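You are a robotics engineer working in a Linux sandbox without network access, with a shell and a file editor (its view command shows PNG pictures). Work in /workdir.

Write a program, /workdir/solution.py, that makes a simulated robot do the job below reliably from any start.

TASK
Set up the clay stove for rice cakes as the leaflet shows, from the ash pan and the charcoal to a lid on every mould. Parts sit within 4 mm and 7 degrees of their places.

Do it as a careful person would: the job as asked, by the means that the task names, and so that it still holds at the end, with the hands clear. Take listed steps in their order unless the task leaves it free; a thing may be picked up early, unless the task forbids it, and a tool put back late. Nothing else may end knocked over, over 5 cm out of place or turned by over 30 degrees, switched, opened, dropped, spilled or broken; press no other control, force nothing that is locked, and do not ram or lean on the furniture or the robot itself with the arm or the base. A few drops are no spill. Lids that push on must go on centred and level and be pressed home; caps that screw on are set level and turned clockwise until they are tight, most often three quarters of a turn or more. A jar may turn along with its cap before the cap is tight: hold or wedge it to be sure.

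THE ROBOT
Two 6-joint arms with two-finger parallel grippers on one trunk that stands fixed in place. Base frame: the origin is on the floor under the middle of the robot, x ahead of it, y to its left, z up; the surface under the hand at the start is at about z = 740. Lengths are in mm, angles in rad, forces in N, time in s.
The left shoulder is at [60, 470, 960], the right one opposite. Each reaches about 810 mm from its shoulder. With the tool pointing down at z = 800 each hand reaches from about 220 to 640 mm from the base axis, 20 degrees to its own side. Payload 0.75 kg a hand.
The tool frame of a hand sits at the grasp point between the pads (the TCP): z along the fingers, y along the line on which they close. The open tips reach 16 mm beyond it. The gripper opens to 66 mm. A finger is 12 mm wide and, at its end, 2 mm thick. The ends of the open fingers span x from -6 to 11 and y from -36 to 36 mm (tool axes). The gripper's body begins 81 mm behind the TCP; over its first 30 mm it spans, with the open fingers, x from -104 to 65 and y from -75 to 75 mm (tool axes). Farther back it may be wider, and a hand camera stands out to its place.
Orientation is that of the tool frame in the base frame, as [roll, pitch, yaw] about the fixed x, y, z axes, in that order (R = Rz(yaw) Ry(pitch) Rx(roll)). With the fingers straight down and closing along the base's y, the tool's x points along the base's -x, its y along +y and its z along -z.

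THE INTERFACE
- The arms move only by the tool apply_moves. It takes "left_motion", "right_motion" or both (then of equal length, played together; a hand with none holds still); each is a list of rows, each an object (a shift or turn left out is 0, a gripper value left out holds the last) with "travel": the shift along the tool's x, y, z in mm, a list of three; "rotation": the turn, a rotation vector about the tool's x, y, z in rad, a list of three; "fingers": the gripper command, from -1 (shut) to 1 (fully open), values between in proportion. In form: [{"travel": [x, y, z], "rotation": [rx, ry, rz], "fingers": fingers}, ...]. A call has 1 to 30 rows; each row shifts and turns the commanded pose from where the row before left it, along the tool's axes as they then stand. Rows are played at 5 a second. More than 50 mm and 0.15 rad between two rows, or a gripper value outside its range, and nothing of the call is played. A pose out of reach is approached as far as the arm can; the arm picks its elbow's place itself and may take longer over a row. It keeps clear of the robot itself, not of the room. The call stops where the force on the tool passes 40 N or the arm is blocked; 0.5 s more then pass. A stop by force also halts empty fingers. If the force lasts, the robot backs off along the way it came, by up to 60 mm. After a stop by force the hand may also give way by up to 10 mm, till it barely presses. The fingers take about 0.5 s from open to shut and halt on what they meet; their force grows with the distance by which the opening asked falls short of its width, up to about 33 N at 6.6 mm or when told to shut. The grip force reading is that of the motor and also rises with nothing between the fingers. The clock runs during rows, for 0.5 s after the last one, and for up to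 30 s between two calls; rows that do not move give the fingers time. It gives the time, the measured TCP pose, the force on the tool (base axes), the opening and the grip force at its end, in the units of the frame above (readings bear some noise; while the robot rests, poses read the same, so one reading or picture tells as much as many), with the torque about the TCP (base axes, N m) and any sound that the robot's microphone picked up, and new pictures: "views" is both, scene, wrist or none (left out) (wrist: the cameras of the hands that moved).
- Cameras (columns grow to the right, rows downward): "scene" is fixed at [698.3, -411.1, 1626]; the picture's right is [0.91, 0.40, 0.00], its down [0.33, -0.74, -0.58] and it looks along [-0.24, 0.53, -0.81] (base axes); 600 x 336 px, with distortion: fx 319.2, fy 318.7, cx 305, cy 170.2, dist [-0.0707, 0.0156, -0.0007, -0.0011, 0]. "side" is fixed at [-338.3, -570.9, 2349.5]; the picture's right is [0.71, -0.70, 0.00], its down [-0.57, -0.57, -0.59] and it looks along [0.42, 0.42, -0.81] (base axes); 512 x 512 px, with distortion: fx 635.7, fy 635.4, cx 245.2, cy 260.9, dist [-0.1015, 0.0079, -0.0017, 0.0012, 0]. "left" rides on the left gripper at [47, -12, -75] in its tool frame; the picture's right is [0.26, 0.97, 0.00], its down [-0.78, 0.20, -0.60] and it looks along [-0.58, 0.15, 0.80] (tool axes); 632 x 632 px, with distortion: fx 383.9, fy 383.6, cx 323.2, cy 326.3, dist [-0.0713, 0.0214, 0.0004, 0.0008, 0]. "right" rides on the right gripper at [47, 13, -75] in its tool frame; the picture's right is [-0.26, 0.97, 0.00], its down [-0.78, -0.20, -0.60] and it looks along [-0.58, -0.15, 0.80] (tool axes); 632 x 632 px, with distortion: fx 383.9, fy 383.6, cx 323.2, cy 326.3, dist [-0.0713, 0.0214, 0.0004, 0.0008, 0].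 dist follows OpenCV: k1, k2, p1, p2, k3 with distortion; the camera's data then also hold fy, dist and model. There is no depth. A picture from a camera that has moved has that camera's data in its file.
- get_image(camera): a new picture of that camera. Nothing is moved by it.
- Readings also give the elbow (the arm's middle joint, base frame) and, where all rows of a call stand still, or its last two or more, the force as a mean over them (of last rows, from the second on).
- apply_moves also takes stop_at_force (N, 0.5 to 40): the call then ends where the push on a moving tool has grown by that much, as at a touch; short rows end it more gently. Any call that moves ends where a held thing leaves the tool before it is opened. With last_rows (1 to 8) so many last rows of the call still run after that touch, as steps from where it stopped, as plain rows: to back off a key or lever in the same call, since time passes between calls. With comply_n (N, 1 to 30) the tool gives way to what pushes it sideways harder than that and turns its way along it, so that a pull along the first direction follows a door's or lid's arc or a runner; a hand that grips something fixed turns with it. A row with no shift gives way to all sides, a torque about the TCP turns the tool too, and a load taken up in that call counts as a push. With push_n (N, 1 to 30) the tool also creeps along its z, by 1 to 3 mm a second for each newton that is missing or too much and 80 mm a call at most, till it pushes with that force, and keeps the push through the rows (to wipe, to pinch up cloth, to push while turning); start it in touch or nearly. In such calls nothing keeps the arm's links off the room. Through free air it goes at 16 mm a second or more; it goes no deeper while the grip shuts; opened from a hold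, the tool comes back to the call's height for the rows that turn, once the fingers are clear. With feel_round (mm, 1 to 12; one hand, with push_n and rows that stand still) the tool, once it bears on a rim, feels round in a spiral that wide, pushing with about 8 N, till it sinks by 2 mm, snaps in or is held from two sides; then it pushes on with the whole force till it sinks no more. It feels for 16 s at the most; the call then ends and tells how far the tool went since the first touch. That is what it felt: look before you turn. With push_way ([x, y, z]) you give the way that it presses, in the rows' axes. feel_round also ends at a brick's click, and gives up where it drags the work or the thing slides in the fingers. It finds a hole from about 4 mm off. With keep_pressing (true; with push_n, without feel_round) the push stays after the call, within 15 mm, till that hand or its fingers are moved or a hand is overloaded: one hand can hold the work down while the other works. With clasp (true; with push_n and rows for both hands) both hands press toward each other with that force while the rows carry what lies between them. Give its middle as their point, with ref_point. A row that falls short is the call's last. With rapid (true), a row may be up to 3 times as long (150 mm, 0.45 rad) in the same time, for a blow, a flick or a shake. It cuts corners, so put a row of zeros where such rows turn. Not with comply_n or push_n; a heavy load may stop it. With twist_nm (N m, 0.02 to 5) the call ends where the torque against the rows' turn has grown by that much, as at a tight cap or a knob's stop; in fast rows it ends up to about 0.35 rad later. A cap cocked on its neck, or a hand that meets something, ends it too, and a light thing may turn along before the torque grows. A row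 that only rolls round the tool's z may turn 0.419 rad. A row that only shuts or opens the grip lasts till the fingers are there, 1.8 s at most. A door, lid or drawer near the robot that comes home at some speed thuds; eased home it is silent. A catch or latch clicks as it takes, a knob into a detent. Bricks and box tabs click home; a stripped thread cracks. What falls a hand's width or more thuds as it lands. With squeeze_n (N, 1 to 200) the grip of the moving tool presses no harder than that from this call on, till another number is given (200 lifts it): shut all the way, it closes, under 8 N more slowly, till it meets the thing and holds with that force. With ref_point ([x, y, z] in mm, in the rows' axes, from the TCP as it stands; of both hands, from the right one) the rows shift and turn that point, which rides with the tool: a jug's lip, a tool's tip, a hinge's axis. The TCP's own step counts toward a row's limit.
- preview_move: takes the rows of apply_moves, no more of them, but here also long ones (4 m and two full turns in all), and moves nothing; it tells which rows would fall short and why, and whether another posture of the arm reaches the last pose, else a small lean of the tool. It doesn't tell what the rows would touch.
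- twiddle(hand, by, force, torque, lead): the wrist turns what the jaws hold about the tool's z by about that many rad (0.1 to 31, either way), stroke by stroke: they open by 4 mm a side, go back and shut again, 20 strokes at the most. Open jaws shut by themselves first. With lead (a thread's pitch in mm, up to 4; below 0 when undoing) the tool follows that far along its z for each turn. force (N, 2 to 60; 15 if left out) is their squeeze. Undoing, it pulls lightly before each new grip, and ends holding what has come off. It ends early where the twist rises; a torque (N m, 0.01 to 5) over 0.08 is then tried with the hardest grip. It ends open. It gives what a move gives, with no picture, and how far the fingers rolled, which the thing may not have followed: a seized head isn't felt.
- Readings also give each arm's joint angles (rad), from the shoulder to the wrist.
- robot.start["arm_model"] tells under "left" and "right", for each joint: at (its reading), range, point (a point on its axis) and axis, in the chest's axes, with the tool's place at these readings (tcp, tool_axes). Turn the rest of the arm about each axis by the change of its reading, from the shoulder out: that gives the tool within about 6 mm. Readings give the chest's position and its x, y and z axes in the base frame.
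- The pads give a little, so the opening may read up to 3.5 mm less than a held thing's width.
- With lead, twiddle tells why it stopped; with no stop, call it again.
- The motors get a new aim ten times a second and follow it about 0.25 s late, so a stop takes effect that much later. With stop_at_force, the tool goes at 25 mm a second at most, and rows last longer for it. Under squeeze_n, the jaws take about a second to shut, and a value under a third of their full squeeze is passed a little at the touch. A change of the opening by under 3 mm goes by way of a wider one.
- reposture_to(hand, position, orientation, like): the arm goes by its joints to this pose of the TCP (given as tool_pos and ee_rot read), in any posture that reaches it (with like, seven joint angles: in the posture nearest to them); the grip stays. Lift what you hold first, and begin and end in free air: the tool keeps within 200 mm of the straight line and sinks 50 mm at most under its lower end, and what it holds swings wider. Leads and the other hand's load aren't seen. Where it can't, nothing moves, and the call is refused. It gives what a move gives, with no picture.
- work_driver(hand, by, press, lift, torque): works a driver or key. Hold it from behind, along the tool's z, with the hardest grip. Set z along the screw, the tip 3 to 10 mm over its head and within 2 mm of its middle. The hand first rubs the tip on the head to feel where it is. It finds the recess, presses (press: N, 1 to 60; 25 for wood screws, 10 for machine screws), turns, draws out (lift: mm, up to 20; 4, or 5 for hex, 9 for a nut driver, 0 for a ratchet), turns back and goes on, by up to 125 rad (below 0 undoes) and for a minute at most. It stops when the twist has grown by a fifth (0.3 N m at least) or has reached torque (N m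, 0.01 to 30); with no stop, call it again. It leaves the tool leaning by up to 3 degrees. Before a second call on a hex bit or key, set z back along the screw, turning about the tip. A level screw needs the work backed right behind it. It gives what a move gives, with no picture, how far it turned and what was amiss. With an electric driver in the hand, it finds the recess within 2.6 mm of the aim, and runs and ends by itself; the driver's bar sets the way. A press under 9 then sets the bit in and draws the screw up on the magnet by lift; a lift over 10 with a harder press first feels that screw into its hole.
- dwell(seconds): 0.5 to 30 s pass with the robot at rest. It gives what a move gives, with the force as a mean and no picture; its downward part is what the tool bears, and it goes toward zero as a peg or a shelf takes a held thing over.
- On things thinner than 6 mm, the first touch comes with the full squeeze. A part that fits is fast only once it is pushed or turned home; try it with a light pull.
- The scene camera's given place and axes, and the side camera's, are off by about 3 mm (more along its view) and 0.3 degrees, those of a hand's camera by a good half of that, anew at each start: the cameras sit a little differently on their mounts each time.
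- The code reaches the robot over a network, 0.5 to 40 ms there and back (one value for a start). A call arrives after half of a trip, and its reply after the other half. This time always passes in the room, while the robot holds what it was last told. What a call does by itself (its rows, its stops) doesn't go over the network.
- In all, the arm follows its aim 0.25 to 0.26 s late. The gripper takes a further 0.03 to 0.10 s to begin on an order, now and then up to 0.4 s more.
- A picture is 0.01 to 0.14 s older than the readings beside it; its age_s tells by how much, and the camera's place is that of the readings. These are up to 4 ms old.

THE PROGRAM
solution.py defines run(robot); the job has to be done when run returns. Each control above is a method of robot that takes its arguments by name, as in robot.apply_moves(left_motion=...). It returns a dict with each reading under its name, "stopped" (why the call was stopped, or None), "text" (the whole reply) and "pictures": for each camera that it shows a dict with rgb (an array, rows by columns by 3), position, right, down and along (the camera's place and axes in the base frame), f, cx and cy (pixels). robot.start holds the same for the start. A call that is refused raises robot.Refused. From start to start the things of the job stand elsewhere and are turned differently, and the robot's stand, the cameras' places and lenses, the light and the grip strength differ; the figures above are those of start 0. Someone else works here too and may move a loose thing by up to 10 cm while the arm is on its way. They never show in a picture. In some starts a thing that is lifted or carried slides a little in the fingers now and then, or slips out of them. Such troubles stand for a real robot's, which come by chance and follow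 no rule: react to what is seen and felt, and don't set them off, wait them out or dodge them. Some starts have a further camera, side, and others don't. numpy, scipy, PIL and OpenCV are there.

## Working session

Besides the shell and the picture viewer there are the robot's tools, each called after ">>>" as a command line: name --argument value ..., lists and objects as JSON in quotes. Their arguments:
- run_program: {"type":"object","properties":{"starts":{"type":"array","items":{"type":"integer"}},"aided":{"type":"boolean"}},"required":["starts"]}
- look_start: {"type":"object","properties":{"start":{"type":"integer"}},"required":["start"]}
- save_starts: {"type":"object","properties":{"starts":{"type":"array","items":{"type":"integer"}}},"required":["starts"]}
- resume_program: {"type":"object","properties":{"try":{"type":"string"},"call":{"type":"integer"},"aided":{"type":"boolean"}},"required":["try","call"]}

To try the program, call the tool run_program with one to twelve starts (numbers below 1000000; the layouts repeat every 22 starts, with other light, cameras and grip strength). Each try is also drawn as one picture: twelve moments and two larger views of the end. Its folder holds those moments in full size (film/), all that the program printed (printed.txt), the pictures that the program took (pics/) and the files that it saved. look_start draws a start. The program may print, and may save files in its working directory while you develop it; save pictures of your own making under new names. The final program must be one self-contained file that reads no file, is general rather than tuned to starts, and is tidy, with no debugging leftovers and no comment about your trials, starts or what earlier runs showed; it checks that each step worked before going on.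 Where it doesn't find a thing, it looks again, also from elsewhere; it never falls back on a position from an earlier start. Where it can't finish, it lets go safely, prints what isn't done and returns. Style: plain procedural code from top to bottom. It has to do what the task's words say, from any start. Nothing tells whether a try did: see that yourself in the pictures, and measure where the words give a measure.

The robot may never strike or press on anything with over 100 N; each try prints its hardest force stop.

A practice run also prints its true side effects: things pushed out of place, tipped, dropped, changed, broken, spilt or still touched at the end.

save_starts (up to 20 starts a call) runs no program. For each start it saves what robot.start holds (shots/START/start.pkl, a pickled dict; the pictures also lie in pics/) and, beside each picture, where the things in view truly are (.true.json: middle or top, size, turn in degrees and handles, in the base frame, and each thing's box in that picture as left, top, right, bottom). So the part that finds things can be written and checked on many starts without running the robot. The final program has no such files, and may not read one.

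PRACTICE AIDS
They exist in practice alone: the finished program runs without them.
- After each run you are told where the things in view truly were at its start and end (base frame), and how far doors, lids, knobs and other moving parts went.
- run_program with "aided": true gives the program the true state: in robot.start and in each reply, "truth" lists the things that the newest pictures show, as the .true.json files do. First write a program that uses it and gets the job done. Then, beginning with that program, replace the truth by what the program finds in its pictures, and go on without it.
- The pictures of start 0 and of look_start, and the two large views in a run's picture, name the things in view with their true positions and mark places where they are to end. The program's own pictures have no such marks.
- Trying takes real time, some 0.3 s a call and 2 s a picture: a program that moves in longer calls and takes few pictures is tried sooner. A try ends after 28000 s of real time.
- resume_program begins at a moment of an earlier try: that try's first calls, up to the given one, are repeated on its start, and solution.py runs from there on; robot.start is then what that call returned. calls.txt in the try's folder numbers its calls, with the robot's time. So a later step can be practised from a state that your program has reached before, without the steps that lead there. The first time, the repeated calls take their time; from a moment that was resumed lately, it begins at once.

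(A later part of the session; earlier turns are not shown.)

```bash
cd /workdir; ls; wc -l src/*.py; cat src/p1_motion.py
```

```text
__pycache__
build.sh
pics
runs
shots
solution.py
src
start0
tmp
   44 src/dev.py
   17 src/devlog.py
  333 src/p1_motion.py
  587 src/p2_vision.py
  247 src/p3_plan.py
  508 src/p4_work.py
  214 src/p5_main.py
 1950 total
"""Sets up the clay stove: ash pan, charcoal basket, mould plate, seven moulds, seven lids.

Lengths are in mm and angles in rad. Poses are 4 x 4 matrices in the base frame.
The hand cameras find the parts and, while they do, calibrate the arms.
"""
from itertools import islice
from types import SimpleNamespace as Record

import cv2
import numpy as np
from scipy.spatial.transform import Rotation

DEG = np.pi / 180
TABLE = 740.0
UP = np.array([0.0, 0.0, 1.0])
inv = np.linalg.inv
norm = np.linalg.norm


class Trouble(Exception):
    """A step that could not be done."""


# ---------------------------------------------------------------- poses

def rot_x(a):
    c, s = np.cos(a), np.sin(a)
    return np.array([[1, 0, 0], [0, c, -s], [0, s, c]])


def rot_y(a):
    c, s = np.cos(a), np.sin(a)
    return np.array([[c, 0, s], [0, 1, 0], [-s, 0, c]])


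def rot_z(a):
    c, s = np.cos(a), np.sin(a)
    return np.array([[c, -s, 0], [s, c, 0], [0, 0, 1]])


def frame(place, axes=None):
    pose = np.eye(4)
    pose[:3, 3] = place
    if axes is not None:
        pose[:3, :3] = axes
    return pose


def nudge(step):
    """The pose of a shift and a rotation vector."""
    return frame(step[:3], cv2.Rodrigues(np.array(step[3:], float))[0])


def step_of(pose):
    return np.r_[pose[:3, 3], Rotation.from_matrix(pose[:3, :3]).as_rotvec()]


def adjoint(pose):
    """Turns a small step given in this pose's own axes into one in the axes that hold it."""
    axes = pose[:3, :3]
    return np.block([[axes, np.cross(pose[:3, 3], axes.T).T], [np.zeros((3, 3)), axes]])


def carried(pose, points):
    return np.asarray(points, float) @ pose[:3, :3].T + pose[:3, 3]


def shifted(pose, by):
    return frame(by) @ pose


def spun(pose, point, angle):
    """The pose, turned about the vertical through a point."""
    return frame(point, rot_z(angle)) @ frame(-point) @ pose


def wrap(angle, period=2 * np.pi):
    return (angle + period / 2) % period - period / 2


def way(angle):
    return np.array([np.cos(angle), np.sin(angle), 0.0])


def bearing(vector):
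    return np.arctan2(vector[1], vector[0])


def lean_of(pose):
    return np.arccos(np.clip(pose[2, 2], -1, 1))


def hand_axes(heading, tilt):
    """Fingers down, camera looking toward the heading, finger tips swung that way by the tilt."""
    return rot_z(heading) @ rot_y(-tilt) @ np.diag([-1.0, 1.0, -1.0])


# ---------------------------------------------------------------- arm model

SHOULDERS = {'left': np.array([60.0, 470.0, 960.0]), 'right': np.array([60.0, -470.0, 960.0])}
JOINT_SIGNS = {'left': np.array([-1, 1, 1, -1, 1, -1]), 'right': np.ones(6)}
JOINT_LOW = np.array([-2.9, -1.7, 0.42, -2.4, 0.16, -2.97])
JOINT_HIGH = np.array([2.9, 1.218, 3.0, 2.4, 2.15, 2.97])
UPPER_ARM, CRANK, FOREARM, HAND = np.hypot(60, 300), np.arctan2(60, 300), 300.0, 199.7
TOOL_AXES = np.array([[0.0, 0, 1], [0, 1, 0], [-1, 0, 0]])
WRIST_REACH = 602.0

# Spread of an arm's unknown errors: joint zeros, joint scales, sag per N m, sag per N m of
# the load, shoulder place and lean, link lengths, tool place and lean, and a local rest.
ERROR_SPREAD = np.r_[np.array([1, 1, 1.2, 2.5, 2.5, 2.5]) * DEG, np.full(6, 0.004),
                     np.array([0.1, 0.15, 0.6, 0.6]) * DEG, np.array([0.15, 0.2, 0.8, 0.8]) * DEG,
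                     [10, 10, 10, 0.3 * DEG, 0.3 * DEG], [3, 3], [2, 2, 2, 0.3 * DEG, 0.3 * DEG],
                     np.full(3, 0.6), np.full(3, 0.12 * DEG)]
ERRORS = len(ERROR_SPREAD)


def links(q, longer=(0.0, 0.0)):
    """Joint axes, elbow, wrist and tool pose, from the shoulder."""
    waist = rot_z(q[0])
    upper = waist @ rot_y(q[1] + CRANK)
    elbow = upper[:, 2] * (UPPER_ARM + longer[0])
    fore = waist @ rot_y(q[1] + q[2] - np.pi / 2)
    wrist = elbow + fore[:, 0] * (FOREARM + longer[1])
    hand = fore @ rot_x(q[3]) @ rot_y(q[4])
    axes = np.array([UP, waist[:, 1], waist[:, 1], fore[:, 0], hand[:, 1], hand[:, 0]])
    return axes, elbow, wrist, frame(wrist + hand[:, 0] * HAND, hand @ rot_x(q[5]) @ TOOL_AXES)


def ideal_pose(arm, q):
    return shifted(links(q)[3], arm.shoulder)


def ideal_joints(arm, pose):
    wrist = pose[:3, 3] - pose[:3, 2] * HAND - arm.shoulder
    span = np.clip(norm(wrist), 50, UPPER_ARM + FOREARM - 0.1)
    waist = bearing(wrist)
    rise = np.arccos((UPPER_ARM ** 2 + span ** 2 - FOREARM ** 2) / (2 * UPPER_ARM * span))
    shoulder = np.arctan2(np.hypot(wrist[0], wrist[1]), wrist[2]) - rise - CRANK
    elbow = np.arccos((span ** 2 - UPPER_ARM ** 2 - FOREARM ** 2) / (2 * UPPER_ARM * FOREARM)) + CRANK
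    m = (rot_z(waist) @ rot_y(shoulder + elbow - np.pi / 2)).T @ pose[:3, :3] @ TOOL_AXES.T
    return np.array([waist, shoulder, elbow, np.arctan2(m[1, 0], -m[2, 0]),
                     np.arccos(np.clip(m[0, 0], -1, 1)), np.arctan2(m[0, 1], m[0, 2])])


def torques(arm, q):
    """Joint torques (N m) from the arm's own weight and from its load."""
    axes, elbow, wrist, tool = links(q)
    pivots = np.array([np.zeros(3), np.zeros(3), elbow, wrist, wrist, wrist])

    def of(mass, place, joints):
        lever = (place - pivots) / 1000
        return 9.81 * mass * (axes[:, 1] * lever[:, 0] - axes[:, 0] * lever[:, 1]) * (np.arange(6) < joints)

    own = of(0.8, 0.7 * elbow, 2) + of(0.7, 0.45 * elbow + 0.55 * wrist, 3) + of(0.75, carried(tool, [-8, 0, -110]), 6)
    load = of(arm.held.mass, carried(tool, arm.grasp[:3, 3]), 6) if arm.held else np.zeros(6)
    return own, load


def true_pose(arm, q, errors=None, weight=None):
    """Where the tool truly is at these joint readings, by the calibration so far."""
    e = arm.errors if errors is None else errors
    own, load = weight or torques(arm, q)
    bent = q + e[:6] + e[6:12] * (q - [0, 0.3, 1.7, 0, 1.2, 0])
    bent[1:5] += e[12:16] * (own - [0, 6, 2.7, 0, 0, 0])[1:5] + e[16:20] * load[1:5]
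    base = nudge(np.r_[arm.shoulder + e[20:23], e[23:25], 0])
    return base @ links(bent, e[25:27])[3] @ nudge(np.r_[e[27:32], 0] + e[32:])


def joints_for(arm, pose, rounds=3):
    """Joint readings that put the tool truly at this pose."""
    aim = pose
    for _ in range(rounds):
        q = ideal_joints(arm, aim)
        aim = ideal_pose(arm, q) @ inv(true_pose(arm, q)) @ pose
    return ideal_joints(arm, aim)


def joint_room(q):
    return min((q - JOINT_LOW).min(), (JOINT_HIGH - q).min())


def within_reach(arm, pose):
    """The pose, drawn toward the shoulder as far as the arm's length demands."""
    wrist = pose[:3, 3] - pose[:3, 2] * HAND - arm.shoulder
    beyond = norm(wrist[:2]) - np.sqrt(max((WRIST_REACH - 8) ** 2 - wrist[2] ** 2, 1e4))
    return shifted(pose, -max(beyond, 0) * way(bearing(wrist)))


def tool(arm):
    return true_pose(arm, arm.q)


# ---------------------------------------------------------------- moving

# A joint comes to rest short of its command by: a constant, friction, sag, friction that
# grows with the weight, and sag from the load. These are first guesses; the arm learns its own.
LAG_GUESS = DEG * np.array([[0, 0.2, 0, 0, 0], [0, 0.2, -0.1, 0.16, -0.9], [0, 0.25, 0, 0.08, -0.9],
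                            [0, 0.25, 0, 0, -1.5], [0, 0.4, 0, 0, -1.5], [0, 0.3, 0, 0, 0]])
LAG_SPREAD = DEG * np.array([0.4, 0.15, 0.08, 0.04, 0.5])
STICKING = 0.12 * DEG


def new_arm(name):
    return Record(name=name, shoulder=SHOULDERS[name], errors=np.zeros(ERRORS), held=None, grasp=None,
                  lag=LAG_GUESS.copy(), lag_doubt=np.tile(np.diag(LAG_SPREAD ** 2), (6, 1, 1)),
                  going=np.zeros(6), adrift=True, white=np.full(3, 170.0), mount=None, mount_known=False,
                  looked_from=np.eye(4), view=None, parked=False, failed_at=[])


def note(job, reply):
    job.reply = reply
    for arm in job.arms:
        arm.q = np.delete(reply[arm.name + '_joint angles'], 2) * JOINT_SIGNS[arm.name]
        arm.opening = reply[arm.name + '_opening']


def read_pose(job, arm):
    turn = Rotation.from_euler('xyz', job.reply[arm.name + '_ee_rot'])
    return frame(job.reply[arm.name + '_tool_pos'], turn.as_matrix())


def lag_terms(arm, q, going):
    own, load = torques(arm, q)
    return np.c_[np.ones(6), going, own, going * np.abs(own), load]


def learn_lag(arm, driven):
    terms = lag_terms(arm, arm.q, arm.going)
    for j in np.flatnonzero(driven):
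        doubt = arm.lag_doubt[j] + np.diag([0.06 * DEG, 0.04 * DEG, 0, 0, 0]) ** 2
        gain = doubt @ terms[j] / (terms[j] @ doubt @ terms[j] + (0.1 * DEG) ** 2)
        arm.lag[j] += gain * np.clip(arm.command[j] - arm.q[j] - terms[j] @ arm.lag[j], -DEG, DEG)
        arm.lag_doubt[j] = doubt - np.outer(gain, terms[j] @ doubt)


def anchor(job, arm):
    """Makes the arm's command known again by sending it to where it is. For free air only."""
    command = np.clip(arm.q, JOINT_LOW, JOINT_HIGH)
    command += (lag_terms(arm, command, np.zeros(6)) * arm.lag).sum(1)
    pose = ideal_pose(arm, command)
    try:
        note(job, job.robot.reposture_to(hand=arm.name, position=pose[:3, 3].tolist(),
                                         orientation=Rotation.from_matrix(pose[:3, :3]).as_euler('xyz').tolist(),
                                         like=np.insert(command * JOINT_SIGNS[arm.name], 2, 0).tolist()))
    except job.robot.Refused:
        return
    arm.command, arm.adrift = command, False


def play(job, arm, commands, opening=None, picture=False):
    """Plays joint commands as rows. Returns False where the arm was stopped or fell short."""
    rows = []
    for command in commands:
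        whole = step_of(inv(ideal_pose(arm, arm.command)) @ ideal_pose(arm, command))
        parts = int(max(norm(whole[:3]) / 47, norm(whole[3:]) / 0.142)) + 1
        poses = [ideal_pose(arm, q) for q in np.linspace(arm.command, command, parts + 1)]
        for step in (step_of(inv(a) @ b) for a, b in zip(poses, poses[1:])):
            rows.append({'travel': step[:3].tolist(), 'rotation': step[3:].tolist()})
        arm.command = command
    rows += [{}] * picture
    if opening is not None:
        rows[0]['fingers'] = opening / 33 - 1
    while rows:
        views = 'wrist' if picture and len(rows) <= 30 else 'none'
        note(job, job.robot.apply_moves(**{arm.name + '_motion': rows[:30]}, views=views))
        rows = rows[30:]
        if job.reply['stopped'] or 'out of reach' in job.reply['text']:
            arm.command, arm.adrift = ideal_joints(arm, read_pose(job, arm)), True
            return False
    return True


def follow(job, arm, poses, touching=False, **options):
    """Leads the tool through true poses, commanding each joint beyond its friction."""
    expected, command, commands = arm.q.copy(), arm.command.copy(), []
    driven = np.zeros(6, bool)
    for pose in poses:
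        q = joints_for(arm, pose)
        moves = np.abs(q - expected) > STICKING
        arm.going = np.where(moves, np.sign(q - expected), arm.going)
        expected = np.where(moves, q, expected)
        command = np.where(moves, q + (lag_terms(arm, q, arm.going) * arm.lag).sum(1), command)
        commands.append(command)
        driven |= moves
    arm.parked = False
    done = play(job, arm, commands, **options)
    if done and not touching and not arm.adrift:
        learn_lag(arm, driven)
    return done


def eased(count):
    """Shares of a way that start and end gently."""
    pace = np.minimum(1, 0.45 * np.minimum(np.arange(count) + 1, count - np.arange(count)))
    return np.cumsum(pace) / pace.sum()


def line(start, end, pace=20.0):
    turn = step_of(inv(start) @ end)[3:]
    shift = end[:3, 3] - start[:3, 3]
    count = int(max(norm(shift) / pace, norm(turn) / 0.09) + 0.6) + 1
    return [shifted(start @ nudge(np.r_[0, 0, 0, turn * t]), shift * t) for t in eased(count)]


def swing(arm, start, end, pace=42.0):
    """A way round the shoulder on which height, tilt and wrist roll change evenly."""
    def numbers(pose):
        wrist = pose[:3, 3] - pose[:3, 2] * HAND - arm.shoulder
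        own = rot_z(-bearing(wrist)) @ pose[:3, :3]
        lean = np.cross(-UP, own[:, 2])
        lean *= np.arccos(np.clip(-own[2, 2], -1, 1)) / max(norm(lean), 1e-9)
        upright = nudge(np.r_[0, 0, 0, -lean])[:3, :3] @ own
        return np.r_[bearing(wrist), norm(wrist[:2]), pose[2, 3], lean[:2], bearing(-upright[:, 0])]

    def pose_at(n):
        axes = rot_z(n[0]) @ nudge([0, 0, 0, n[3], n[4], 0])[:3, :3] @ hand_axes(n[5], 0)
        place = arm.shoulder + n[1] * way(n[0]) + axes[:, 2] * HAND
        return frame([place[0], place[1], n[2]], axes)

    a, b = numbers(start), numbers(end)
    gap = b - a
    length = norm([gap[0] * max(a[1], b[1]), gap[1], gap[2]]) + HAND * norm(gap[3:5])
    count = int(max(length / pace, norm([gap[0] + gap[5], gap[3], gap[4]]) / 0.13) + 1.5) + 1
    return [pose_at(a + gap * t) for t in eased(count)]


def miss(arm, pose):
    return tool(arm)[:3, 3] - pose[:3, 3]


def grip(job, arm, opening):
    """Sets the fingers to an opening and gives them time."""
    note(job, job.robot.apply_moves(**{arm.name + '_motion': [{'fingers': opening / 33 - 1}]}))
```

```bash
cd /workdir; cat src/p2_vision.py
```

```text
# ---------------------------------------------------------------- shapes

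# Picture layers in which edges are sought: redness, paleness and blackness.
CLAY, LIGHT, BLACK = range(3)
FAR, ALL, NEAR = -1, 0, 1


def arc(layer, radius, height, inside=1, side=ALL, centre=(0, 0), count=48):
    """Edge points on a circle, as rows of place, direction, facing and layer.

    The layer is higher to the left of the direction. A point shows where it faces the camera.
    """
    out = np.array([way(a) for a in (np.arange(count) + 0.5) * 2 * np.pi / count])
    facing = out * side if side else np.tile(UP, (count, 1))
    return np.c_[radius * out + [*centre, height], inside * np.cross(UP, out), facing, np.full(count, layer)]


def bar(layer, start, end, count, facing=UP):
    places = np.linspace(start, end, count)
    direction = (places[-1] - places[0]) / norm(places[-1] - places[0])
    return np.c_[places, np.tile([*direction, *facing, layer], (count, 1))]


def both_sides(edge, axis):
    flip = np.where(np.arange(3) == axis, -1, 1)
    return np.r_[edge, edge * np.r_[flip, -flip, flip, 1]]


def clear_of_lugs(edge):
    return edge[np.abs(edge[:, 1]) > 21]


def hole_arcs(layer, radius, height, side):
    return np.vstack([arc(layer, radius, height, -1, side, hole[:2], 20) for hole in HOLES])


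def outline(*edges):
    """Edges in one table, with their number in a last column."""
    return np.vstack([np.c_[edge, np.full(len(edge), i)] for i, edge in enumerate(edges)])


def block(xs, ys, zs):
    return np.array([(x, y, z) for x in xs for y in ys for z in zs], float)


def drum(x, y, radius, heights):
    return np.array([radius * way(a) + [x, y, z] for z in heights for a in np.arange(24) * np.pi / 12])


# Each part is described from the middle of its underside. The stove's opening faces -y, its
# notches and the plate's lugs lie on x, and the pan's handle points along -y.
HOLES = [np.zeros(3)] + [67.1 * way((30 + 60 * i) * DEG) for i in range(6)]
NOTCHES = both_sides(both_sides(bar(CLAY, (116, 18, 120.6), (124, 18, 120.6), 5), 0), 1)
JAMBS = both_sides(bar(CLAY, (36.5, -105.4, 33), (36.5, -105.4, 11), 14, (0, -1, 0)), 0)
LINTEL = arc(CLAY, 111, 34.5, 1, NEAR, count=144)[101:115]
PAN_ENDS = [bar(LIGHT, (-28, 74.2, 20.8), (28, 74.2, 20.8), 12), bar(LIGHT, (30, -37.9, 31.5), (-30, -37.9, 31.5), 12),
            both_sides(bar(CLAY, (6.8, -73, 23), (6.8, -48, 23), 7, (-1, 0, 0)), 0),
            both_sides(bar(CLAY, (6.3, -73, 9), (6.3, -48, 9), 7, (1, 0, 0)), 0),
            bar(CLAY, (-4, -77.4, 10.5), (4, -77.4, 10.5), 5, (0, -1, 0))]
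BASKET_TOP = [arc(LIGHT, 52.7, 32, -1), arc(LIGHT, 8.6, 56.5, count=16)]
EDGES = {
    'stove': outline(clear_of_lugs(arc(CLAY, 126.7, 119.4, 1, FAR, count=120)),
                     clear_of_lugs(arc(CLAY, 114.6, 120.8, -1, NEAR, count=96)),
                     clear_of_lugs(arc(CLAY, 114.1, 111.9, -1, FAR, count=96)),
                     arc(CLAY, 122.5, 82.5, -1, NEAR, count=72), arc(CLAY, 124.8, 95.2, 1, NEAR, count=72),
                     arc(CLAY, 108.6, 0, 1, NEAR), NOTCHES, JAMBS, LINTEL),
    'pan': outline(both_sides(bar(LIGHT, (32, 70, 23), (32, -30, 23), 18), 0), *PAN_ENDS),
    'basket': outline(arc(BLACK, 53.6, 0, 1, NEAR), arc(LIGHT, 54.8, 32.2, 1, NEAR), *BASKET_TOP),
    'plate': outline(clear_of_lugs(arc(CLAY, 110.7, 10.6, 1, FAR, count=64)),
                     clear_of_lugs(arc(CLAY, 110.5, 0.4, 1, NEAR, count=64)),
                     hole_arcs(CLAY, 24, 10.6, NEAR), hole_arcs(CLAY, 24.2, 0.9, FAR),
                     both_sides(both_sides(bar(CLAY, (124, 14.7, 10.7), (113, 14.7, 10.7), 5, (0, -1, 0)), 0), 1),
                     both_sides(both_sides(bar(CLAY, (124, 14.2, 0.5), (113, 14.2, 0.5), 5, (0, 1, 0)), 0), 1)),
    'mould': outline(arc(CLAY, 24.4, 22.5, -1, NEAR), arc(CLAY, 28.7, 22, 1, FAR), arc(CLAY, 28.3, 13.5, 1, NEAR)),
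    'lid': outline(arc(CLAY, 28.9, 8.6, 1, FAR), arc(CLAY, 28.9, 6, 1, NEAR)),
}
EDGES_AT_STOVE = {
    'pan': outline(both_sides(bar(CLAY, (35.1, 74, 23.6), (35.1, 20, 23.6), 14), 0),
                   bar(CLAY, (-30, 77, 22.3), (30, 77, 22.3), 14),
                   both_sides(bar(CLAY, (41.6, -38, 30), (41.6, -38, 8), 7, (0, -1, 0)), 0), *PAN_ENDS),
    'basket': outline(arc(LIGHT, 54.8, 32.2), *BASKET_TOP),
    'plate': outline(hole_arcs(LIGHT, 23.9, 10.9, NEAR), hole_arcs(LIGHT, 24.1, 11, FAR)),
    'lid': outline(arc(LIGHT, 28.9, 9)),
}

# Upright rings that fill each part: middle x and y, inner and outer radius, bottom and top.
SOLIDS = {
    'stove': [(0, 0, 0, 107, 0, 8), (0, 0, 0, 109.5, 8, 45), (0, 0, 88, 114, 45, 62), (0, 0, 96, 120, 62, 82),
              (0, 0, 101, 123, 82, 110), (0, 0, 115, 125.5, 110, 118)],
    'pan': [(0, 45, 0, 46, 0, 23), (0, -8, 0, 48, 0, 30), (0, -60, 0, 16, 0, 23)],
    'basket': [(0, 0, 0, 55, 0, 32), (0, 0, 0, 9, 32, 56)],
    'plate': [(0, 0, 0, 110.5, 0, 10.5), (113, 0, 0, 17, 0, 10.5), (-113, 0, 0, 17, 0, 10.5)],
    'mould': [(0, 0, 0, 28, 12.5, 22.5), (0, 0, 0, 21, 0, 12.5)],
    'lid': [(0, 0, 0, 29, 6, 9), (0, 0, 0, 21, 0, 13), (0, 0, 0, 9, 13, 34)],
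    'all lids': [(0, 0, 0, 96, 118, 140), (0, 0, 0, 76, 140, 161)],
}

# Convex pieces that cover each part.
HULLS = {kind: [drum(x, y, outer, heights) for x, y, _, outer, *heights in SOLIDS[kind]] for kind in SOLIDS}
HULLS['pan'] = [block((-35, 0, 35), (-10, 20, 50, 77), (0, 22)), block((-42, -20, 20, 42), (-39, -36), (0, 32)),
                block((-35, 35), (-36, -10), (23,)), block((-6, 6), (-78, -60, -39), (8, 23))]
RADIUS = {'stove': 126.5, 'pan': 80.0, 'basket': 55.0, 'plate': 127.0, 'mould': 28.0, 'lid': 29.0}
MASS = {'stove': 0.0, 'pan': 0.15, 'basket': 0.2, 'plate': 0.6, 'mould': 0.03, 'lid': 0.03}
COUNT = {'stove': 1, 'plate': 1, 'basket': 1, 'pan': 1, 'mould': 7, 'lid': 7}

# The middle of the pads' working ends, in the tool's frame.
PAD = np.array([3.0, 0.0, 11.0])


def finger_edges(opening):
    half = opening / 2
    return outline(both_sides(bar(BLACK, (-3.2, half + 0.4, 10.9), (-18.5, half + 4.6, -31.3), 14), 1),
                   both_sides(bar(BLACK, (13.1, half + 11.8, -8.7), (8.5, half + 3.6, 12.5), 12), 1),
                   both_sides(bar(BLACK, (5.0, half, 15.6), (0.8, half, 15.6), 6), 1))


def finger_corners(opening, side):
    corners = np.array([(-2, -0.3, 16), (8.3, -0.3, 16), (8.3, 2.7, 16), (14, 13, -10), (-11, 2.2, -10),
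                        (-23, 5.4, -43), (-29, 7, -58), (25, 5, -43), (23, 26, -40), (-40, 45, -55)])
    return (corners + [0, opening / 2, 0]) * [1, side, 1]


def solids_of(things):
    rings = [np.r_[carried(place(thing), [x, y, low])[:2], inner, outer, place(thing)[2, 3] + [low, high]]
             for thing in things for x, y, inner, outer, low, high in SOLIDS[thing.kind]]
    return np.array(rings).reshape(-1, 6)


def hidden_by(rings, points, eye):
    """Which points the rings hide from the eye."""
    run = (eye - points)[:, None]
    rise = np.copysign(np.maximum(np.abs(run[..., 2]), 1), run[..., 2])
    low, high = np.sort([(rings[:, i] - points[:, 2:]) / rise for i in (4, 5)], 0)
    low, high = np.maximum(low, np.minimum(1.5 / np.abs(rise), 0.04)), np.minimum(high, 1)
    start, run = points[:, None, :2] - rings[:, :2], run[..., :2]
    closest = np.clip(-(start * run).sum(2) / ((run * run).sum(2) + 1e-9), low, high)
    near, first, last = (norm(start + run * share[..., None], axis=2) for share in (closest, low, high))
    return ((high > low) & (near < rings[:, 3] + 0.7) & (np.maximum(first, last) > rings[:, 2])).any(1)


# ---------------------------------------------------------------- pictures

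def project(view, points):
    lens = view.lens
    depth = np.maximum(points[..., 2], 1)
    x, y = points[..., 0] / depth, points[..., 1] / depth
    k1, k2, p1, p2 = lens['dist'][:4]
    r2 = np.minimum(x * x + y * y, 3)
    gain = 1 + k1 * r2 + k2 * r2 * r2
    return np.stack([lens['f'] * (x * gain + 2 * p1 * x * y + p2 * (r2 + 2 * x * x)) + lens['cx'],
                     lens['fy'] * (y * gain + p1 * (r2 + 2 * y * y) + 2 * p2 * x * y) + lens['cy']], -1)


def sample(image, pixels):
    pixels = pixels.astype(np.float32)
    return cv2.remap(image, pixels[..., 0], pixels[..., 1], cv2.INTER_LINEAR)


def shadow(view, points):
    """The pixels that a convex thing covers, given its points in the camera's frame."""
    hull = cv2.convexHull(np.clip(project(view, points), -3000, 3000).astype(np.int32))
    return cv2.fillConvexPoly(np.zeros_like(view.free), hull, 1)


def blank_out(view, pixels):
    view.free &= 1 - cv2.dilate(pixels, cv2.getStructuringElement(cv2.MORPH_ELLIPSE, (9, 9)))


def take_view(job, arm):
    """The hand camera's last picture, white balanced and split into layers."""
    picture = job.reply['pictures'][arm.name]
    rgb = cv2.GaussianBlur(picture['rgb'].astype(np.float32), (0, 0), 0.7)
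    pixels = rgb[:len(rgb) * 2 // 3:4, ::4].reshape(-1, 3)
    plain = pixels[(pixels.min(1) > 80) & (pixels.max(1) < 1.6 * pixels.min(1))]
    if len(plain) > 0.1 * len(pixels):
        arm.white = np.median(plain, 0)
    rgb *= 170 / arm.white
    red = rgb[..., 0]
    view = Record(arm=arm, lens=picture, rgb=rgb, layers=np.dstack([red - rgb[..., 2], rgb[..., 1:].mean(2), -np.minimum(red, 110)]))
    view.slopes = [cv2.GaussianBlur(cv2.Sobel(view.layers, -1, 1 - i, i, scale=1 / 8), (0, 0), 1.2) for i in (0, 1)]
    view.free = np.pad(np.ones((red.shape[0] - 10, red.shape[1] - 10), np.uint8), 5)
    if arm.mount is None:
        axes = Rotation.from_matrix(np.array([picture['right'], picture['down'], picture['along']]).T)
        arm.mount = inv(read_pose(job, arm)) @ frame(picture['position'], axes.as_matrix())
    if not arm.mount_known and arm.opening > 60:
        found = fit(view, finger_edges(arm.opening), inv(arm.mount), np.diag([1.5] * 3 + [0.2 * DEG] * 3) ** 2, 3.5)
        if found.support > 0.8:
            arm.mount, arm.mount_known = inv(found.pose), True
    for side in (-1, 1):
        blank_out(view, shadow(view, carried(inv(arm.mount), finger_corners(arm.opening, side))))
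    return view


def colours_at(view, points):
    """How much of each colour the picture has at a grid of points in the camera's frame."""
    pixels = project(view, points)
    red, green, blue = np.moveaxis(sample(view.rgb, pixels), 2, 0)
    clay = np.clip(((red - blue) / (red + 15) - 0.25) / 0.2, 0, 1)
    return {'clay': clay, 'bright': clay * np.clip((red - blue - 65) / 40, 0, 1),
            'tan': clay * np.clip((green - 42) / 20, 0, 1), 'black': np.clip((65 - red) / 20, 0, 1) * (1 - clay),
            'steel': np.clip((blue - red) / (red + 15) / 0.05, 0, 1),
            'free': (sample(view.free, pixels) * (points[..., 2] > 20)).astype(np.float32)}


def camera(arm):
    return tool(arm) @ arm.mount


def in_sight(view, edges, pose):
    """Which edge points face the camera and fall on the free part of the picture."""
    toward = inv(pose)[:3, 3] - edges[:, :3]
    points = carried(pose, edges[:, :3])
    facing = (toward * edges[:, 6:9]).sum(1) > 0
    return facing & (points[:, 2] > 20) & (sample(view.free, project(view, points)[None])[0] > 0)


def edge_marks(view, edges, pose):
    """Pixels of the edge points, their uphill normals, and how a step of the part moves them."""
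    points = carried(pose, edges[:, :3])
    pixels = project(view, points)
    moves = np.stack([(project(view, points + 0.1 * axis) - pixels) / 0.1 for axis in pose[:3, :3].T], 1)
    along = (moves * edges[:, 3:6, None]).sum(1)
    normals = along[:, ::-1] * [1, -1] / (norm(along, axis=1)[:, None] + 1e-9)
    pull = (moves * normals[:, None]).sum(2)
    return pixels, normals, np.c_[pull, np.cross(edges[:, :3], pull)]


def pick_layer(values, edges):
    return values[np.arange(len(edges)), ..., edges[:, 9].astype(int)]


def seek_edges(view, edges, pixels, normals, reach):
    """Distance along each normal to the best edge, and how steep that edge is."""
    steps = np.arange(-np.ceil(reach) - 2, np.ceil(reach) + 3)
    profile = pick_layer(sample(view.layers, pixels[:, None] + steps[:, None] * normals[:, None]), edges)
    slope = (profile[:, 2:] - profile[:, :-2]) / 2
    before, here, after = slope[:, :-2], slope[:, 1:-1], slope[:, 2:]
    peaks = np.where((here >= before) & (here > after), here, 0)
    best = np.arange(len(edges)), (np.sqrt(np.maximum(peaks, 0)) * np.exp(-(steps[2:-2] / reach) ** 2)).argmax(1)
    fine = (before - after)[best] / np.minimum(2 * (before - 2 * here + after)[best], -1e-6)
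    return steps[2:-2][best[1]] + np.clip(fine, -1, 1), peaks[best]


def best_shift(view, edges, pixels, normals, reach):
    """The shift in the picture that lays the edge points on the most edges."""
    steps = np.linspace(-reach, reach, 2 * int(min(reach / 1.5, 14)) + 1)
    shifts = np.stack(np.meshgrid(steps, steps), -1).reshape(-1, 2)
    moved = pixels[:, None] + shifts
    slope = sum(pick_layer(sample(view.slopes[i], moved), edges) * normals[:, i:i + 1] for i in (0, 1))
    return shifts[(np.tanh(slope / 8).mean(0) - 0.08 * (norm(shifts, axis=1) / reach) ** 2).argmax()]


def fit(view, edges, guess, doubt, slack):
    """Fits edges to the picture, from a pose in the camera's frame that may be some mm off.

    Gives the pose, the step that leads there from the guess, the doubt that is left, and the
    share of the edge points that lie on an edge of the picture.
    """
    groups = np.eye(int(edges[:, 10].max()) + 1)[edges[:, 10].astype(int)]
    pixels, normals, pulls = edge_marks(view, edges, guess)
    scale = view.lens['f'] / np.median(carried(guess, edges[:, :3])[:, 2])
    reach = np.clip(slack * scale, 3, 45)
    offsets = normals @ best_shift(view, edges, pixels, normals, reach)
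    prior = np.zeros((6 + groups.shape[1],) * 2)
    prior[:6, :6] = inv(doubt)
    prior[6:, 6:] = np.eye(groups.shape[1]) / (0.3 ** 2 + (0.2 * scale) ** 2)
    step = np.linalg.solve(pulls.T @ pulls / 4 + prior[:6, :6], pulls.T @ offsets / 4)
    close = max(1.2, 0.45 * scale)
    for share in (0.6, 0.4, 0.25, 0.15, 0, 0):
        width = max(reach * share, 2.2 * close)
        pixels, normals, pulls = edge_marks(view, edges, guess @ nudge(step))
        offsets, steepness = seek_edges(view, edges, pixels, normals, width)
        terms, wanted, rest = np.c_[pulls, groups], offsets + pulls @ step, offsets
        for _ in range(3):
            weights = np.clip((steepness - 1.5) / 4, 0, 1) / (1 + (rest / (0.4 * width)) ** 2) ** 2 / (0.25 * width) ** 2
            knowledge = terms.T * weights @ terms + prior
            solution = np.linalg.solve(knowledge, terms.T * weights @ wanted)
            rest = wanted - terms @ solution
        step = solution[:6]
    on_edge = (steepness > 2.5) & (np.abs(wanted - pulls @ step) < 1.5 * close) & (np.abs(rest) < close)
    return Record(pose=guess @ nudge(step), step=step, doubt=inv(knowledge)[:6, :6], support=on_edge.mean(),
                  surprise=step @ prior[:6, :6] @ step, edges=edges, on_edge=on_edge)


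# ---------------------------------------------------------------- the map

# One Kalman filter holds the errors of both arms and six numbers for each part at rest.
# A part that has been put into the stove has its pose relative to the stove.
ON_TABLE = np.array([1, 1, 0.2, 0.15 * DEG, 0.15 * DEG, 1])
IN_HAND = np.array([1.5, 0.7, 1.5, 1.5 * DEG, 3 * DEG, 1.5 * DEG])
ENOUGH_SUPPORT = {'stove': 0.55, 'pan': 0.6, 'basket': 0.5, 'plate': 0.6, 'mould': 0.62, 'lid': 0.62}


def place(thing):
    return place(thing.base) @ thing.pose if thing.base else thing.pose


def spot(thing):
    return place(thing)[:3, 3]


def parts(job, kind):
    return [thing for thing in job.things if thing.kind == kind]


def slots(job, thing):
    return 2 * ERRORS + 6 * [other is thing for other in job.things].index(True) + np.arange(6)


def arm_slots(job, arm):
    return ERRORS * (arm is job.arms[1]) + np.arange(ERRORS)


def remember(job, kind, pose, spread, base=None, sightings=0):
    thing = Record(kind=kind, mass=MASS[kind], pose=pose, base=base, sightings=sightings, misses=0, seen=None,
                   seated=False, covered=False)
    job.things.append(thing)
    job.doubt = np.pad(job.doubt, (0, 6))
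    job.doubt[-6:, -6:] = np.diag(np.square(spread))
    return thing


def forget(job, thing):
    gone = slots(job, thing)
    job.doubt = np.delete(np.delete(job.doubt, gone, 0), gone, 1)
    job.things = [other for other in job.things if other is not thing]


def loosen(job, thing, shift, turn):
    own = slots(job, thing)[[0, 1, 5]]
    job.doubt[own, own] += np.square([shift, shift, turn])


def let_calibration_age(job, arm):
    """The local part of the calibration fades with the way gone since the last look."""
    gone = step_of(inv(arm.looked_from) @ tool(arm))
    keep = np.exp(-0.05 - norm(gone[:3]) / 200 - norm(gone[3:]))
    local = arm_slots(job, arm)[-6:]
    arm.errors[-6:] *= keep
    job.doubt[local] *= keep
    job.doubt[:, local] *= keep
    job.doubt[local, local] += (1 - keep ** 2) * ERROR_SPREAD[-6:] ** 2
    arm.looked_from = tool(arm)


def error_effects(arm):
    """How each calibration number moves the tool, in its own axes."""
    weight, back = torques(arm, arm.q), inv(tool(arm))
    changes = np.diag(0.01 * ERROR_SPREAD)
    return np.array([step_of(back @ true_pose(arm, arm.q, arm.errors + change, weight)) for change in changes]).T / changes.sum(0)


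def edges_at(job, kind, pose):
    """The edges that a part shows at this pose, against the table or against the stove."""
    for stove in parts(job, 'stove') if kind in EDGES_AT_STOVE else ():
        x, y, z = carried(inv(stove.pose), pose[:3, 3])
        if z > 3 and (np.hypot(x, y) < 130 or (kind == 'pan' and abs(x) < 12 and -225 < y < 0)):
            return EDGES_AT_STOVE[kind]
    return EDGES[kind]


def visible_edges(job, view, thing, pose):
    """The part's edge points that the view should show, and the share that they make up."""
    eye, edges = camera(view.arm), edges_at(job, thing.kind, pose)
    facing = ((carried(inv(pose), eye[:3, 3]) - edges[:, :3]) * edges[:, 6:9]).sum(1) > 0
    edges = edges[in_sight(view, edges, inv(eye) @ pose)]
    if len(edges):
        others = [other for other in job.things if other.sightings and (other is not thing or thing.kind == 'stove')]
        edges = edges[~hidden_by(solids_of(others), carried(pose, edges[:, :3]), eye[:3, 3])]
    return edges, len(edges) / max(facing.sum(), 1)


def mistaken(view, thing, pose):
    """Whether what fits as a lid on the stove has a mould's dark hollow in place of a pale dome."""
    colours = colours_at(view, carried(pose, drum(0, 0, 14, [14]))[None])
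    return thing.kind == 'lid' and thing.base and ((colours['tan'] - 0.5) * colours['free']).sum() < 0


def sight(job, view, thing, slack=None):
    """Fits a known part in the view and lets the filter learn from it.

    Gives True if it is there, False if it is not, and None if the view cannot tell.
    """
    arm, pose = view.arm, place(thing)
    edges, share = visible_edges(job, view, thing, pose)
    guess = inv(camera(arm)) @ pose
    if len(edges) < 16 or norm(guess[:3, 3]) > 520 + 1.5 * RADIUS[thing.kind]:
        return None
    effect = np.zeros((6, len(job.doubt)))
    effect[:, slots(job, thing)] = np.eye(6)
    if thing.base:
        effect[:, slots(job, thing.base)] = adjoint(inv(thing.pose))
    effect[:, arm_slots(job, arm)] = -adjoint(inv(pose) @ tool(arm)) @ view.effects
    doubt = effect @ job.doubt @ effect.T + np.diag([0.25, 0.25, 0.3] + [0.3 / RADIUS[thing.kind]] * 3) ** 2
    slack = slack or 1.5 + 2.5 * np.sqrt(np.linalg.eigvalsh(doubt[:3, :3]).max())
    glimpse = share < 0.25
    if glimpse and (slack > 13 or not thing.sightings):
        return None
    found = fit(view, edges, guess, doubt, slack)
    if found.support < ENOUGH_SUPPORT[thing.kind] + 0.12 * glimpse or found.surprise > 30 or mistaken(view, thing, found.pose):
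        return False if share > 0.55 else None
    gain = job.doubt @ effect.T @ inv(doubt)
    change = gain @ found.step
    job.doubt -= gain @ (doubt - found.doubt - np.diag(0.03 * found.step) ** 2) @ gain.T
    job.doubt = (job.doubt + job.doubt.T) / 2
    for each in job.arms:
        each.errors += change[arm_slots(job, each)]
    for other, step in zip(job.things, change[2 * ERRORS:].reshape(-1, 6)):
        other.pose = other.pose @ nudge(step)
    thing.sightings, thing.misses, thing.seen, thing.found = thing.sightings + 1, 0, view, found
    if thing.seated:
        thing.base.misses = 0
    return True


def sight_known(job, view):
    """Sights every known part, the large and near ones first, and marks those that are gone."""
    eye = camera(view.arm)[:3, 3]
    for thing in sorted(job.things, key=lambda other: norm(spot(other) - eye) / RADIUS[other.kind]):
        if not thing.covered and sight(job, view, thing) is False and not thing.seated:
            kept = job.doubt.copy()
            loosen(job, thing, 8, 5 * DEG)
            if not sight(job, view, thing):
                job.doubt = kept
                thing.misses += 1


# ---------------------------------------------------------------- finding parts

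CELL = 3.2

# How high above the table each part sits in the stove.
LEVEL = {'basket': 43.8, 'plate': 111.9, 'mould': 110.1, 'lid': 127.0}


def band(inner, outer):
    return lambda x, y: (np.hypot(x, y) >= inner) & (np.hypot(x, y) < outer)


def box(half, near, far):
    return lambda x, y: (np.abs(x) < half) & (y > near) & (y < far)


def hole_patches(x, y):
    return np.any([np.hypot(x - hole[0], y - hole[1]) < 17 for hole in HOLES], 0)


# Seen from above at a height, over a range of turns, a part shows these colours in these patches.
LOOKS = {
    'stove': (120, [0], [('bright', 1, band(113, 125)), ('bright', -0.7, band(85, 106)), ('clay', -0.3, band(132, 144))]),
    'plate': (8, range(0, 60, 10), [('clay', 1, band(94, 106)), ('clay', -0.6, hole_patches), ('clay', -0.6, band(118, 128))]),
    'basket': (26, [0], [('black', 1, band(0, 50)), ('black', -1, band(64, 76))]),
    'pan': (17, range(0, 360, 10), [('steel', 0.6, box(30, -34, 72)), ('clay', 0.7, box(5, -73, -46)),
                                    ('clay', -0.7, lambda x, y: box(24, -88, -30)(x, y) & ~box(11, -82, -38)(x, y)),
                                    ('steel', -0.5, lambda x, y: box(58, -40, 98)(x, y) & ~box(46, -40, 86)(x, y))]),
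    'mould': (19, [0], [('clay', 1, band(0, 25)), ('tan', -1, band(0, 19)), ('clay', -1, band(34, 41))]),
    'lid': (10, [0], [('tan', 1, band(0, 25)), ('clay', -1, band(34, 41))]),
}


def candidates(view, kind):
    """Poses on the table at which the view has the colours of that kind of part, the likeliest first."""
    height, turns, patches = LOOKS[kind]
    eye = camera(view.arm)
    grid = np.dstack(np.meshgrid(np.arange(90, 900, CELL), eye[1, 3] + np.arange(-520, 520, CELL), [TABLE + height]))
    colours = colours_at(view, carried(inv(eye), grid))
    size = int((RADIUS[kind] + 24) / CELL)
    xs, ys = np.meshgrid(*[np.arange(-size, size + 1) * CELL] * 2)
    scores = np.zeros((len(turns),) + grid.shape[:2], np.float32)
    for score, turn in zip(scores, np.array(turns) * DEG):
        for colour, weight, inside in patches:
            mask = inside(xs * np.cos(turn) + ys * np.sin(turn), ys * np.cos(turn) - xs * np.sin(turn))
            kernel = (mask / mask.sum()).astype(np.float32)
            shown = cv2.filter2D(colours['free'], -1, kernel, borderType=cv2.BORDER_CONSTANT)
            total = cv2.filter2D(colours[colour] * colours['free'], -1, kernel, borderType=cv2.BORDER_CONSTANT)
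            score += np.where(shown > 0.55, weight * total / np.maximum(shown, 0.55), -1)
    best = scores.max(0)
    peaks = np.argwhere((best == cv2.dilate(best, np.ones((size, size)))) & (best > 0.42))
    peaks = sorted(map(tuple, peaks), key=lambda peak: -best[peak])[:3 * COUNT[kind]]
    return [frame([*grid[peak][:2], TABLE], rot_z(turns[scores[:, peak[0], peak[1]].argmax()] * DEG)) for peak in peaks]


def match(view, edges, pose):
    """How well these edges lie on the picture's, from 0 to 1."""
    shown = edges[in_sight(view, edges, pose)]
    if len(shown) < len(edges) / 4:
        return 0
    offsets, steepness = seek_edges(view, shown, *edge_marks(view, shown, pose)[:2], 2.5)
    return (np.tanh(steepness / 8) * np.exp(-(offsets / 2.5) ** 2)).sum() / max(len(shown), len(edges) / 2)


def turned_to_fit(view, kind, pose):
    """The pose of the stove or the plate, turned so that its notches or lugs fit. None if they do not show."""
    guess, edges = inv(camera(view.arm)) @ pose, EDGES[kind]
    rims = edges[(edges[:, 10] < 2) & in_sight(view, edges, guess)]
    if len(rims) < 25:
        return None
    centred = fit(view, rims, guess, np.diag([15, 15, 15, 0.07, 0.07, 1e-3]) ** 2, 14).pose
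    keys = NOTCHES if kind == 'stove' else edges[edges[:, 10] >= 2]
    score, turn = max((match(view, keys, centred @ frame(0, rot_z(a))), a) for a in np.arange(0, 180, 0.75) * DEG)
    return pose @ frame(0, rot_z(turn)) if score > 0.3 else None


def guesses(job, view, kind):
    """Where a lacking part may be: pose, base, spread and slack. One that was dropped may lie on the stove."""
    for pose in candidates(view, kind):
        near = [other for other in job.things
                if norm(spot(other)[:2] - pose[:2, 3]) < 0.7 * max(RADIUS[other.kind], RADIUS[kind])]
        if all(other.misses or (kind == 'stove' and other.base) for other in near):
            pose = turned_to_fit(view, kind, pose) if kind in ('stove', 'plate') else pose
            if pose is not None:
                yield pose, None, ON_TABLE * [150, 150, 1, 1, 1, 0.2], 5 + 0.06 * RADIUS[kind]
    for stove in parts(job, 'stove') if kind == job.kind and kind in LEVEL else ():
        for point in block(*[np.arange(-96, 97, 32)] * 2, [LEVEL[kind]]):
            if stove.seen is view and norm(point[:2]) + RADIUS[kind] < 140:
                yield frame(point), stove, [20, 20, 6, 0.12, 0.12, 0.1], 18


def discover(job, view, kind):
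    """Adds the parts of a kind that the view shows and the map lacks."""
    for pose, base, spread, slack in guesses(job, view, kind):
        known = [other for other in parts(job, kind) if not other.misses]
        if kind not in lacking(job):
            return
        thing = remember(job, kind, pose, spread, base)
        if not sight(job, view, thing, slack) or any(norm(spot(other) - spot(thing)) < RADIUS[kind] for other in known):
            forget(job, thing)
            continue
        old = min((other for other in parts(job, kind) if other.misses), key=lambda other: norm(spot(other) - spot(thing)), default=None)
        if old:
            if kind == 'stove' and thing.pose[:3, 0] @ old.pose[:3, 0] < 0:
                turn_half_round(job, thing)
            for other in job.things:
                other.base = thing if other.base is old else other.base
            forget(job, old)


def turn_half_round(job, thing):
    own, half = slots(job, thing), frame(0, rot_z(np.pi))
    thing.pose = thing.pose @ half
    job.doubt[own] = adjoint(half) @ job.doubt[own]
    job.doubt[:, own] = job.doubt[:, own] @ adjoint(half).T


def lacking(job):
    """The kinds of which the map has fewer parts than the job."""
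    known = [thing.kind for thing in job.things + [arm.held for arm in job.arms] if thing and not thing.misses]
    return [kind for kind in COUNT if known.count(kind) < COUNT[kind]]


def sight_held(job, view):
    """Fits the held part, which may have slid or swung in the fingers, and blanks it out of the view."""
    arm, kind = view.arm, view.arm.held.kind
    edges, fits = edges_at(job, kind, tool(arm) @ arm.grasp), []
    into_part = adjoint(inv(arm.grasp) @ frame(PAD))
    for give, swung in [(1, 0)] + [(2.5, angle * DEG) for angle in (0, 5, -5, 10, -10, 16, -16, 24, -24)]:
        guess = inv(arm.mount) @ frame(PAD, rot_y(swung)) @ frame(-PAD) @ arm.grasp
        shown = edges[in_sight(view, edges, guess)]
        if len(shown) > 12 and not any(found.support > 0.85 for _, found in fits):
            found = fit(view, shown, guess, into_part @ np.diag(IN_HAND * give) ** 2 @ into_part.T, 3.0 * give)
            if found.support > ENOUGH_SUPPORT[kind] and found.surprise < 30:
                fits.append((found.support - 0.04 * give - 0.3 * abs(swung), found))
    arm.held.seen = view if fits else None
    if fits:
        arm.held.found = max(fits, key=lambda option: option[0])[1]
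        arm.grasp = arm.mount @ arm.held.found.pose
    pose = inv(arm.mount) @ arm.grasp
    covered = np.max([shadow(view, carried(pose, hull)) for hull in HULLS[kind]], 0)
    for x, y, _ in HOLES if kind == 'plate' else ():
        covered &= 1 - np.min([shadow(view, carried(pose, drum(x, y, 24, [z]))) for z in (0, 10.5)], 0)
    blank_out(view, covered)


def look(job, arm, seek=False):
    """Works the hand camera's last picture into the map."""
    let_calibration_age(job, arm)
    view = arm.view = take_view(job, arm)
    view.effects = error_effects(arm)
    if arm.held:
        sight_held(job, view)
    sight_known(job, view)
    for kind in lacking(job):
        if seek or any(thing.misses for thing in parts(job, kind)):
            discover(job, view, kind)
    return view
```

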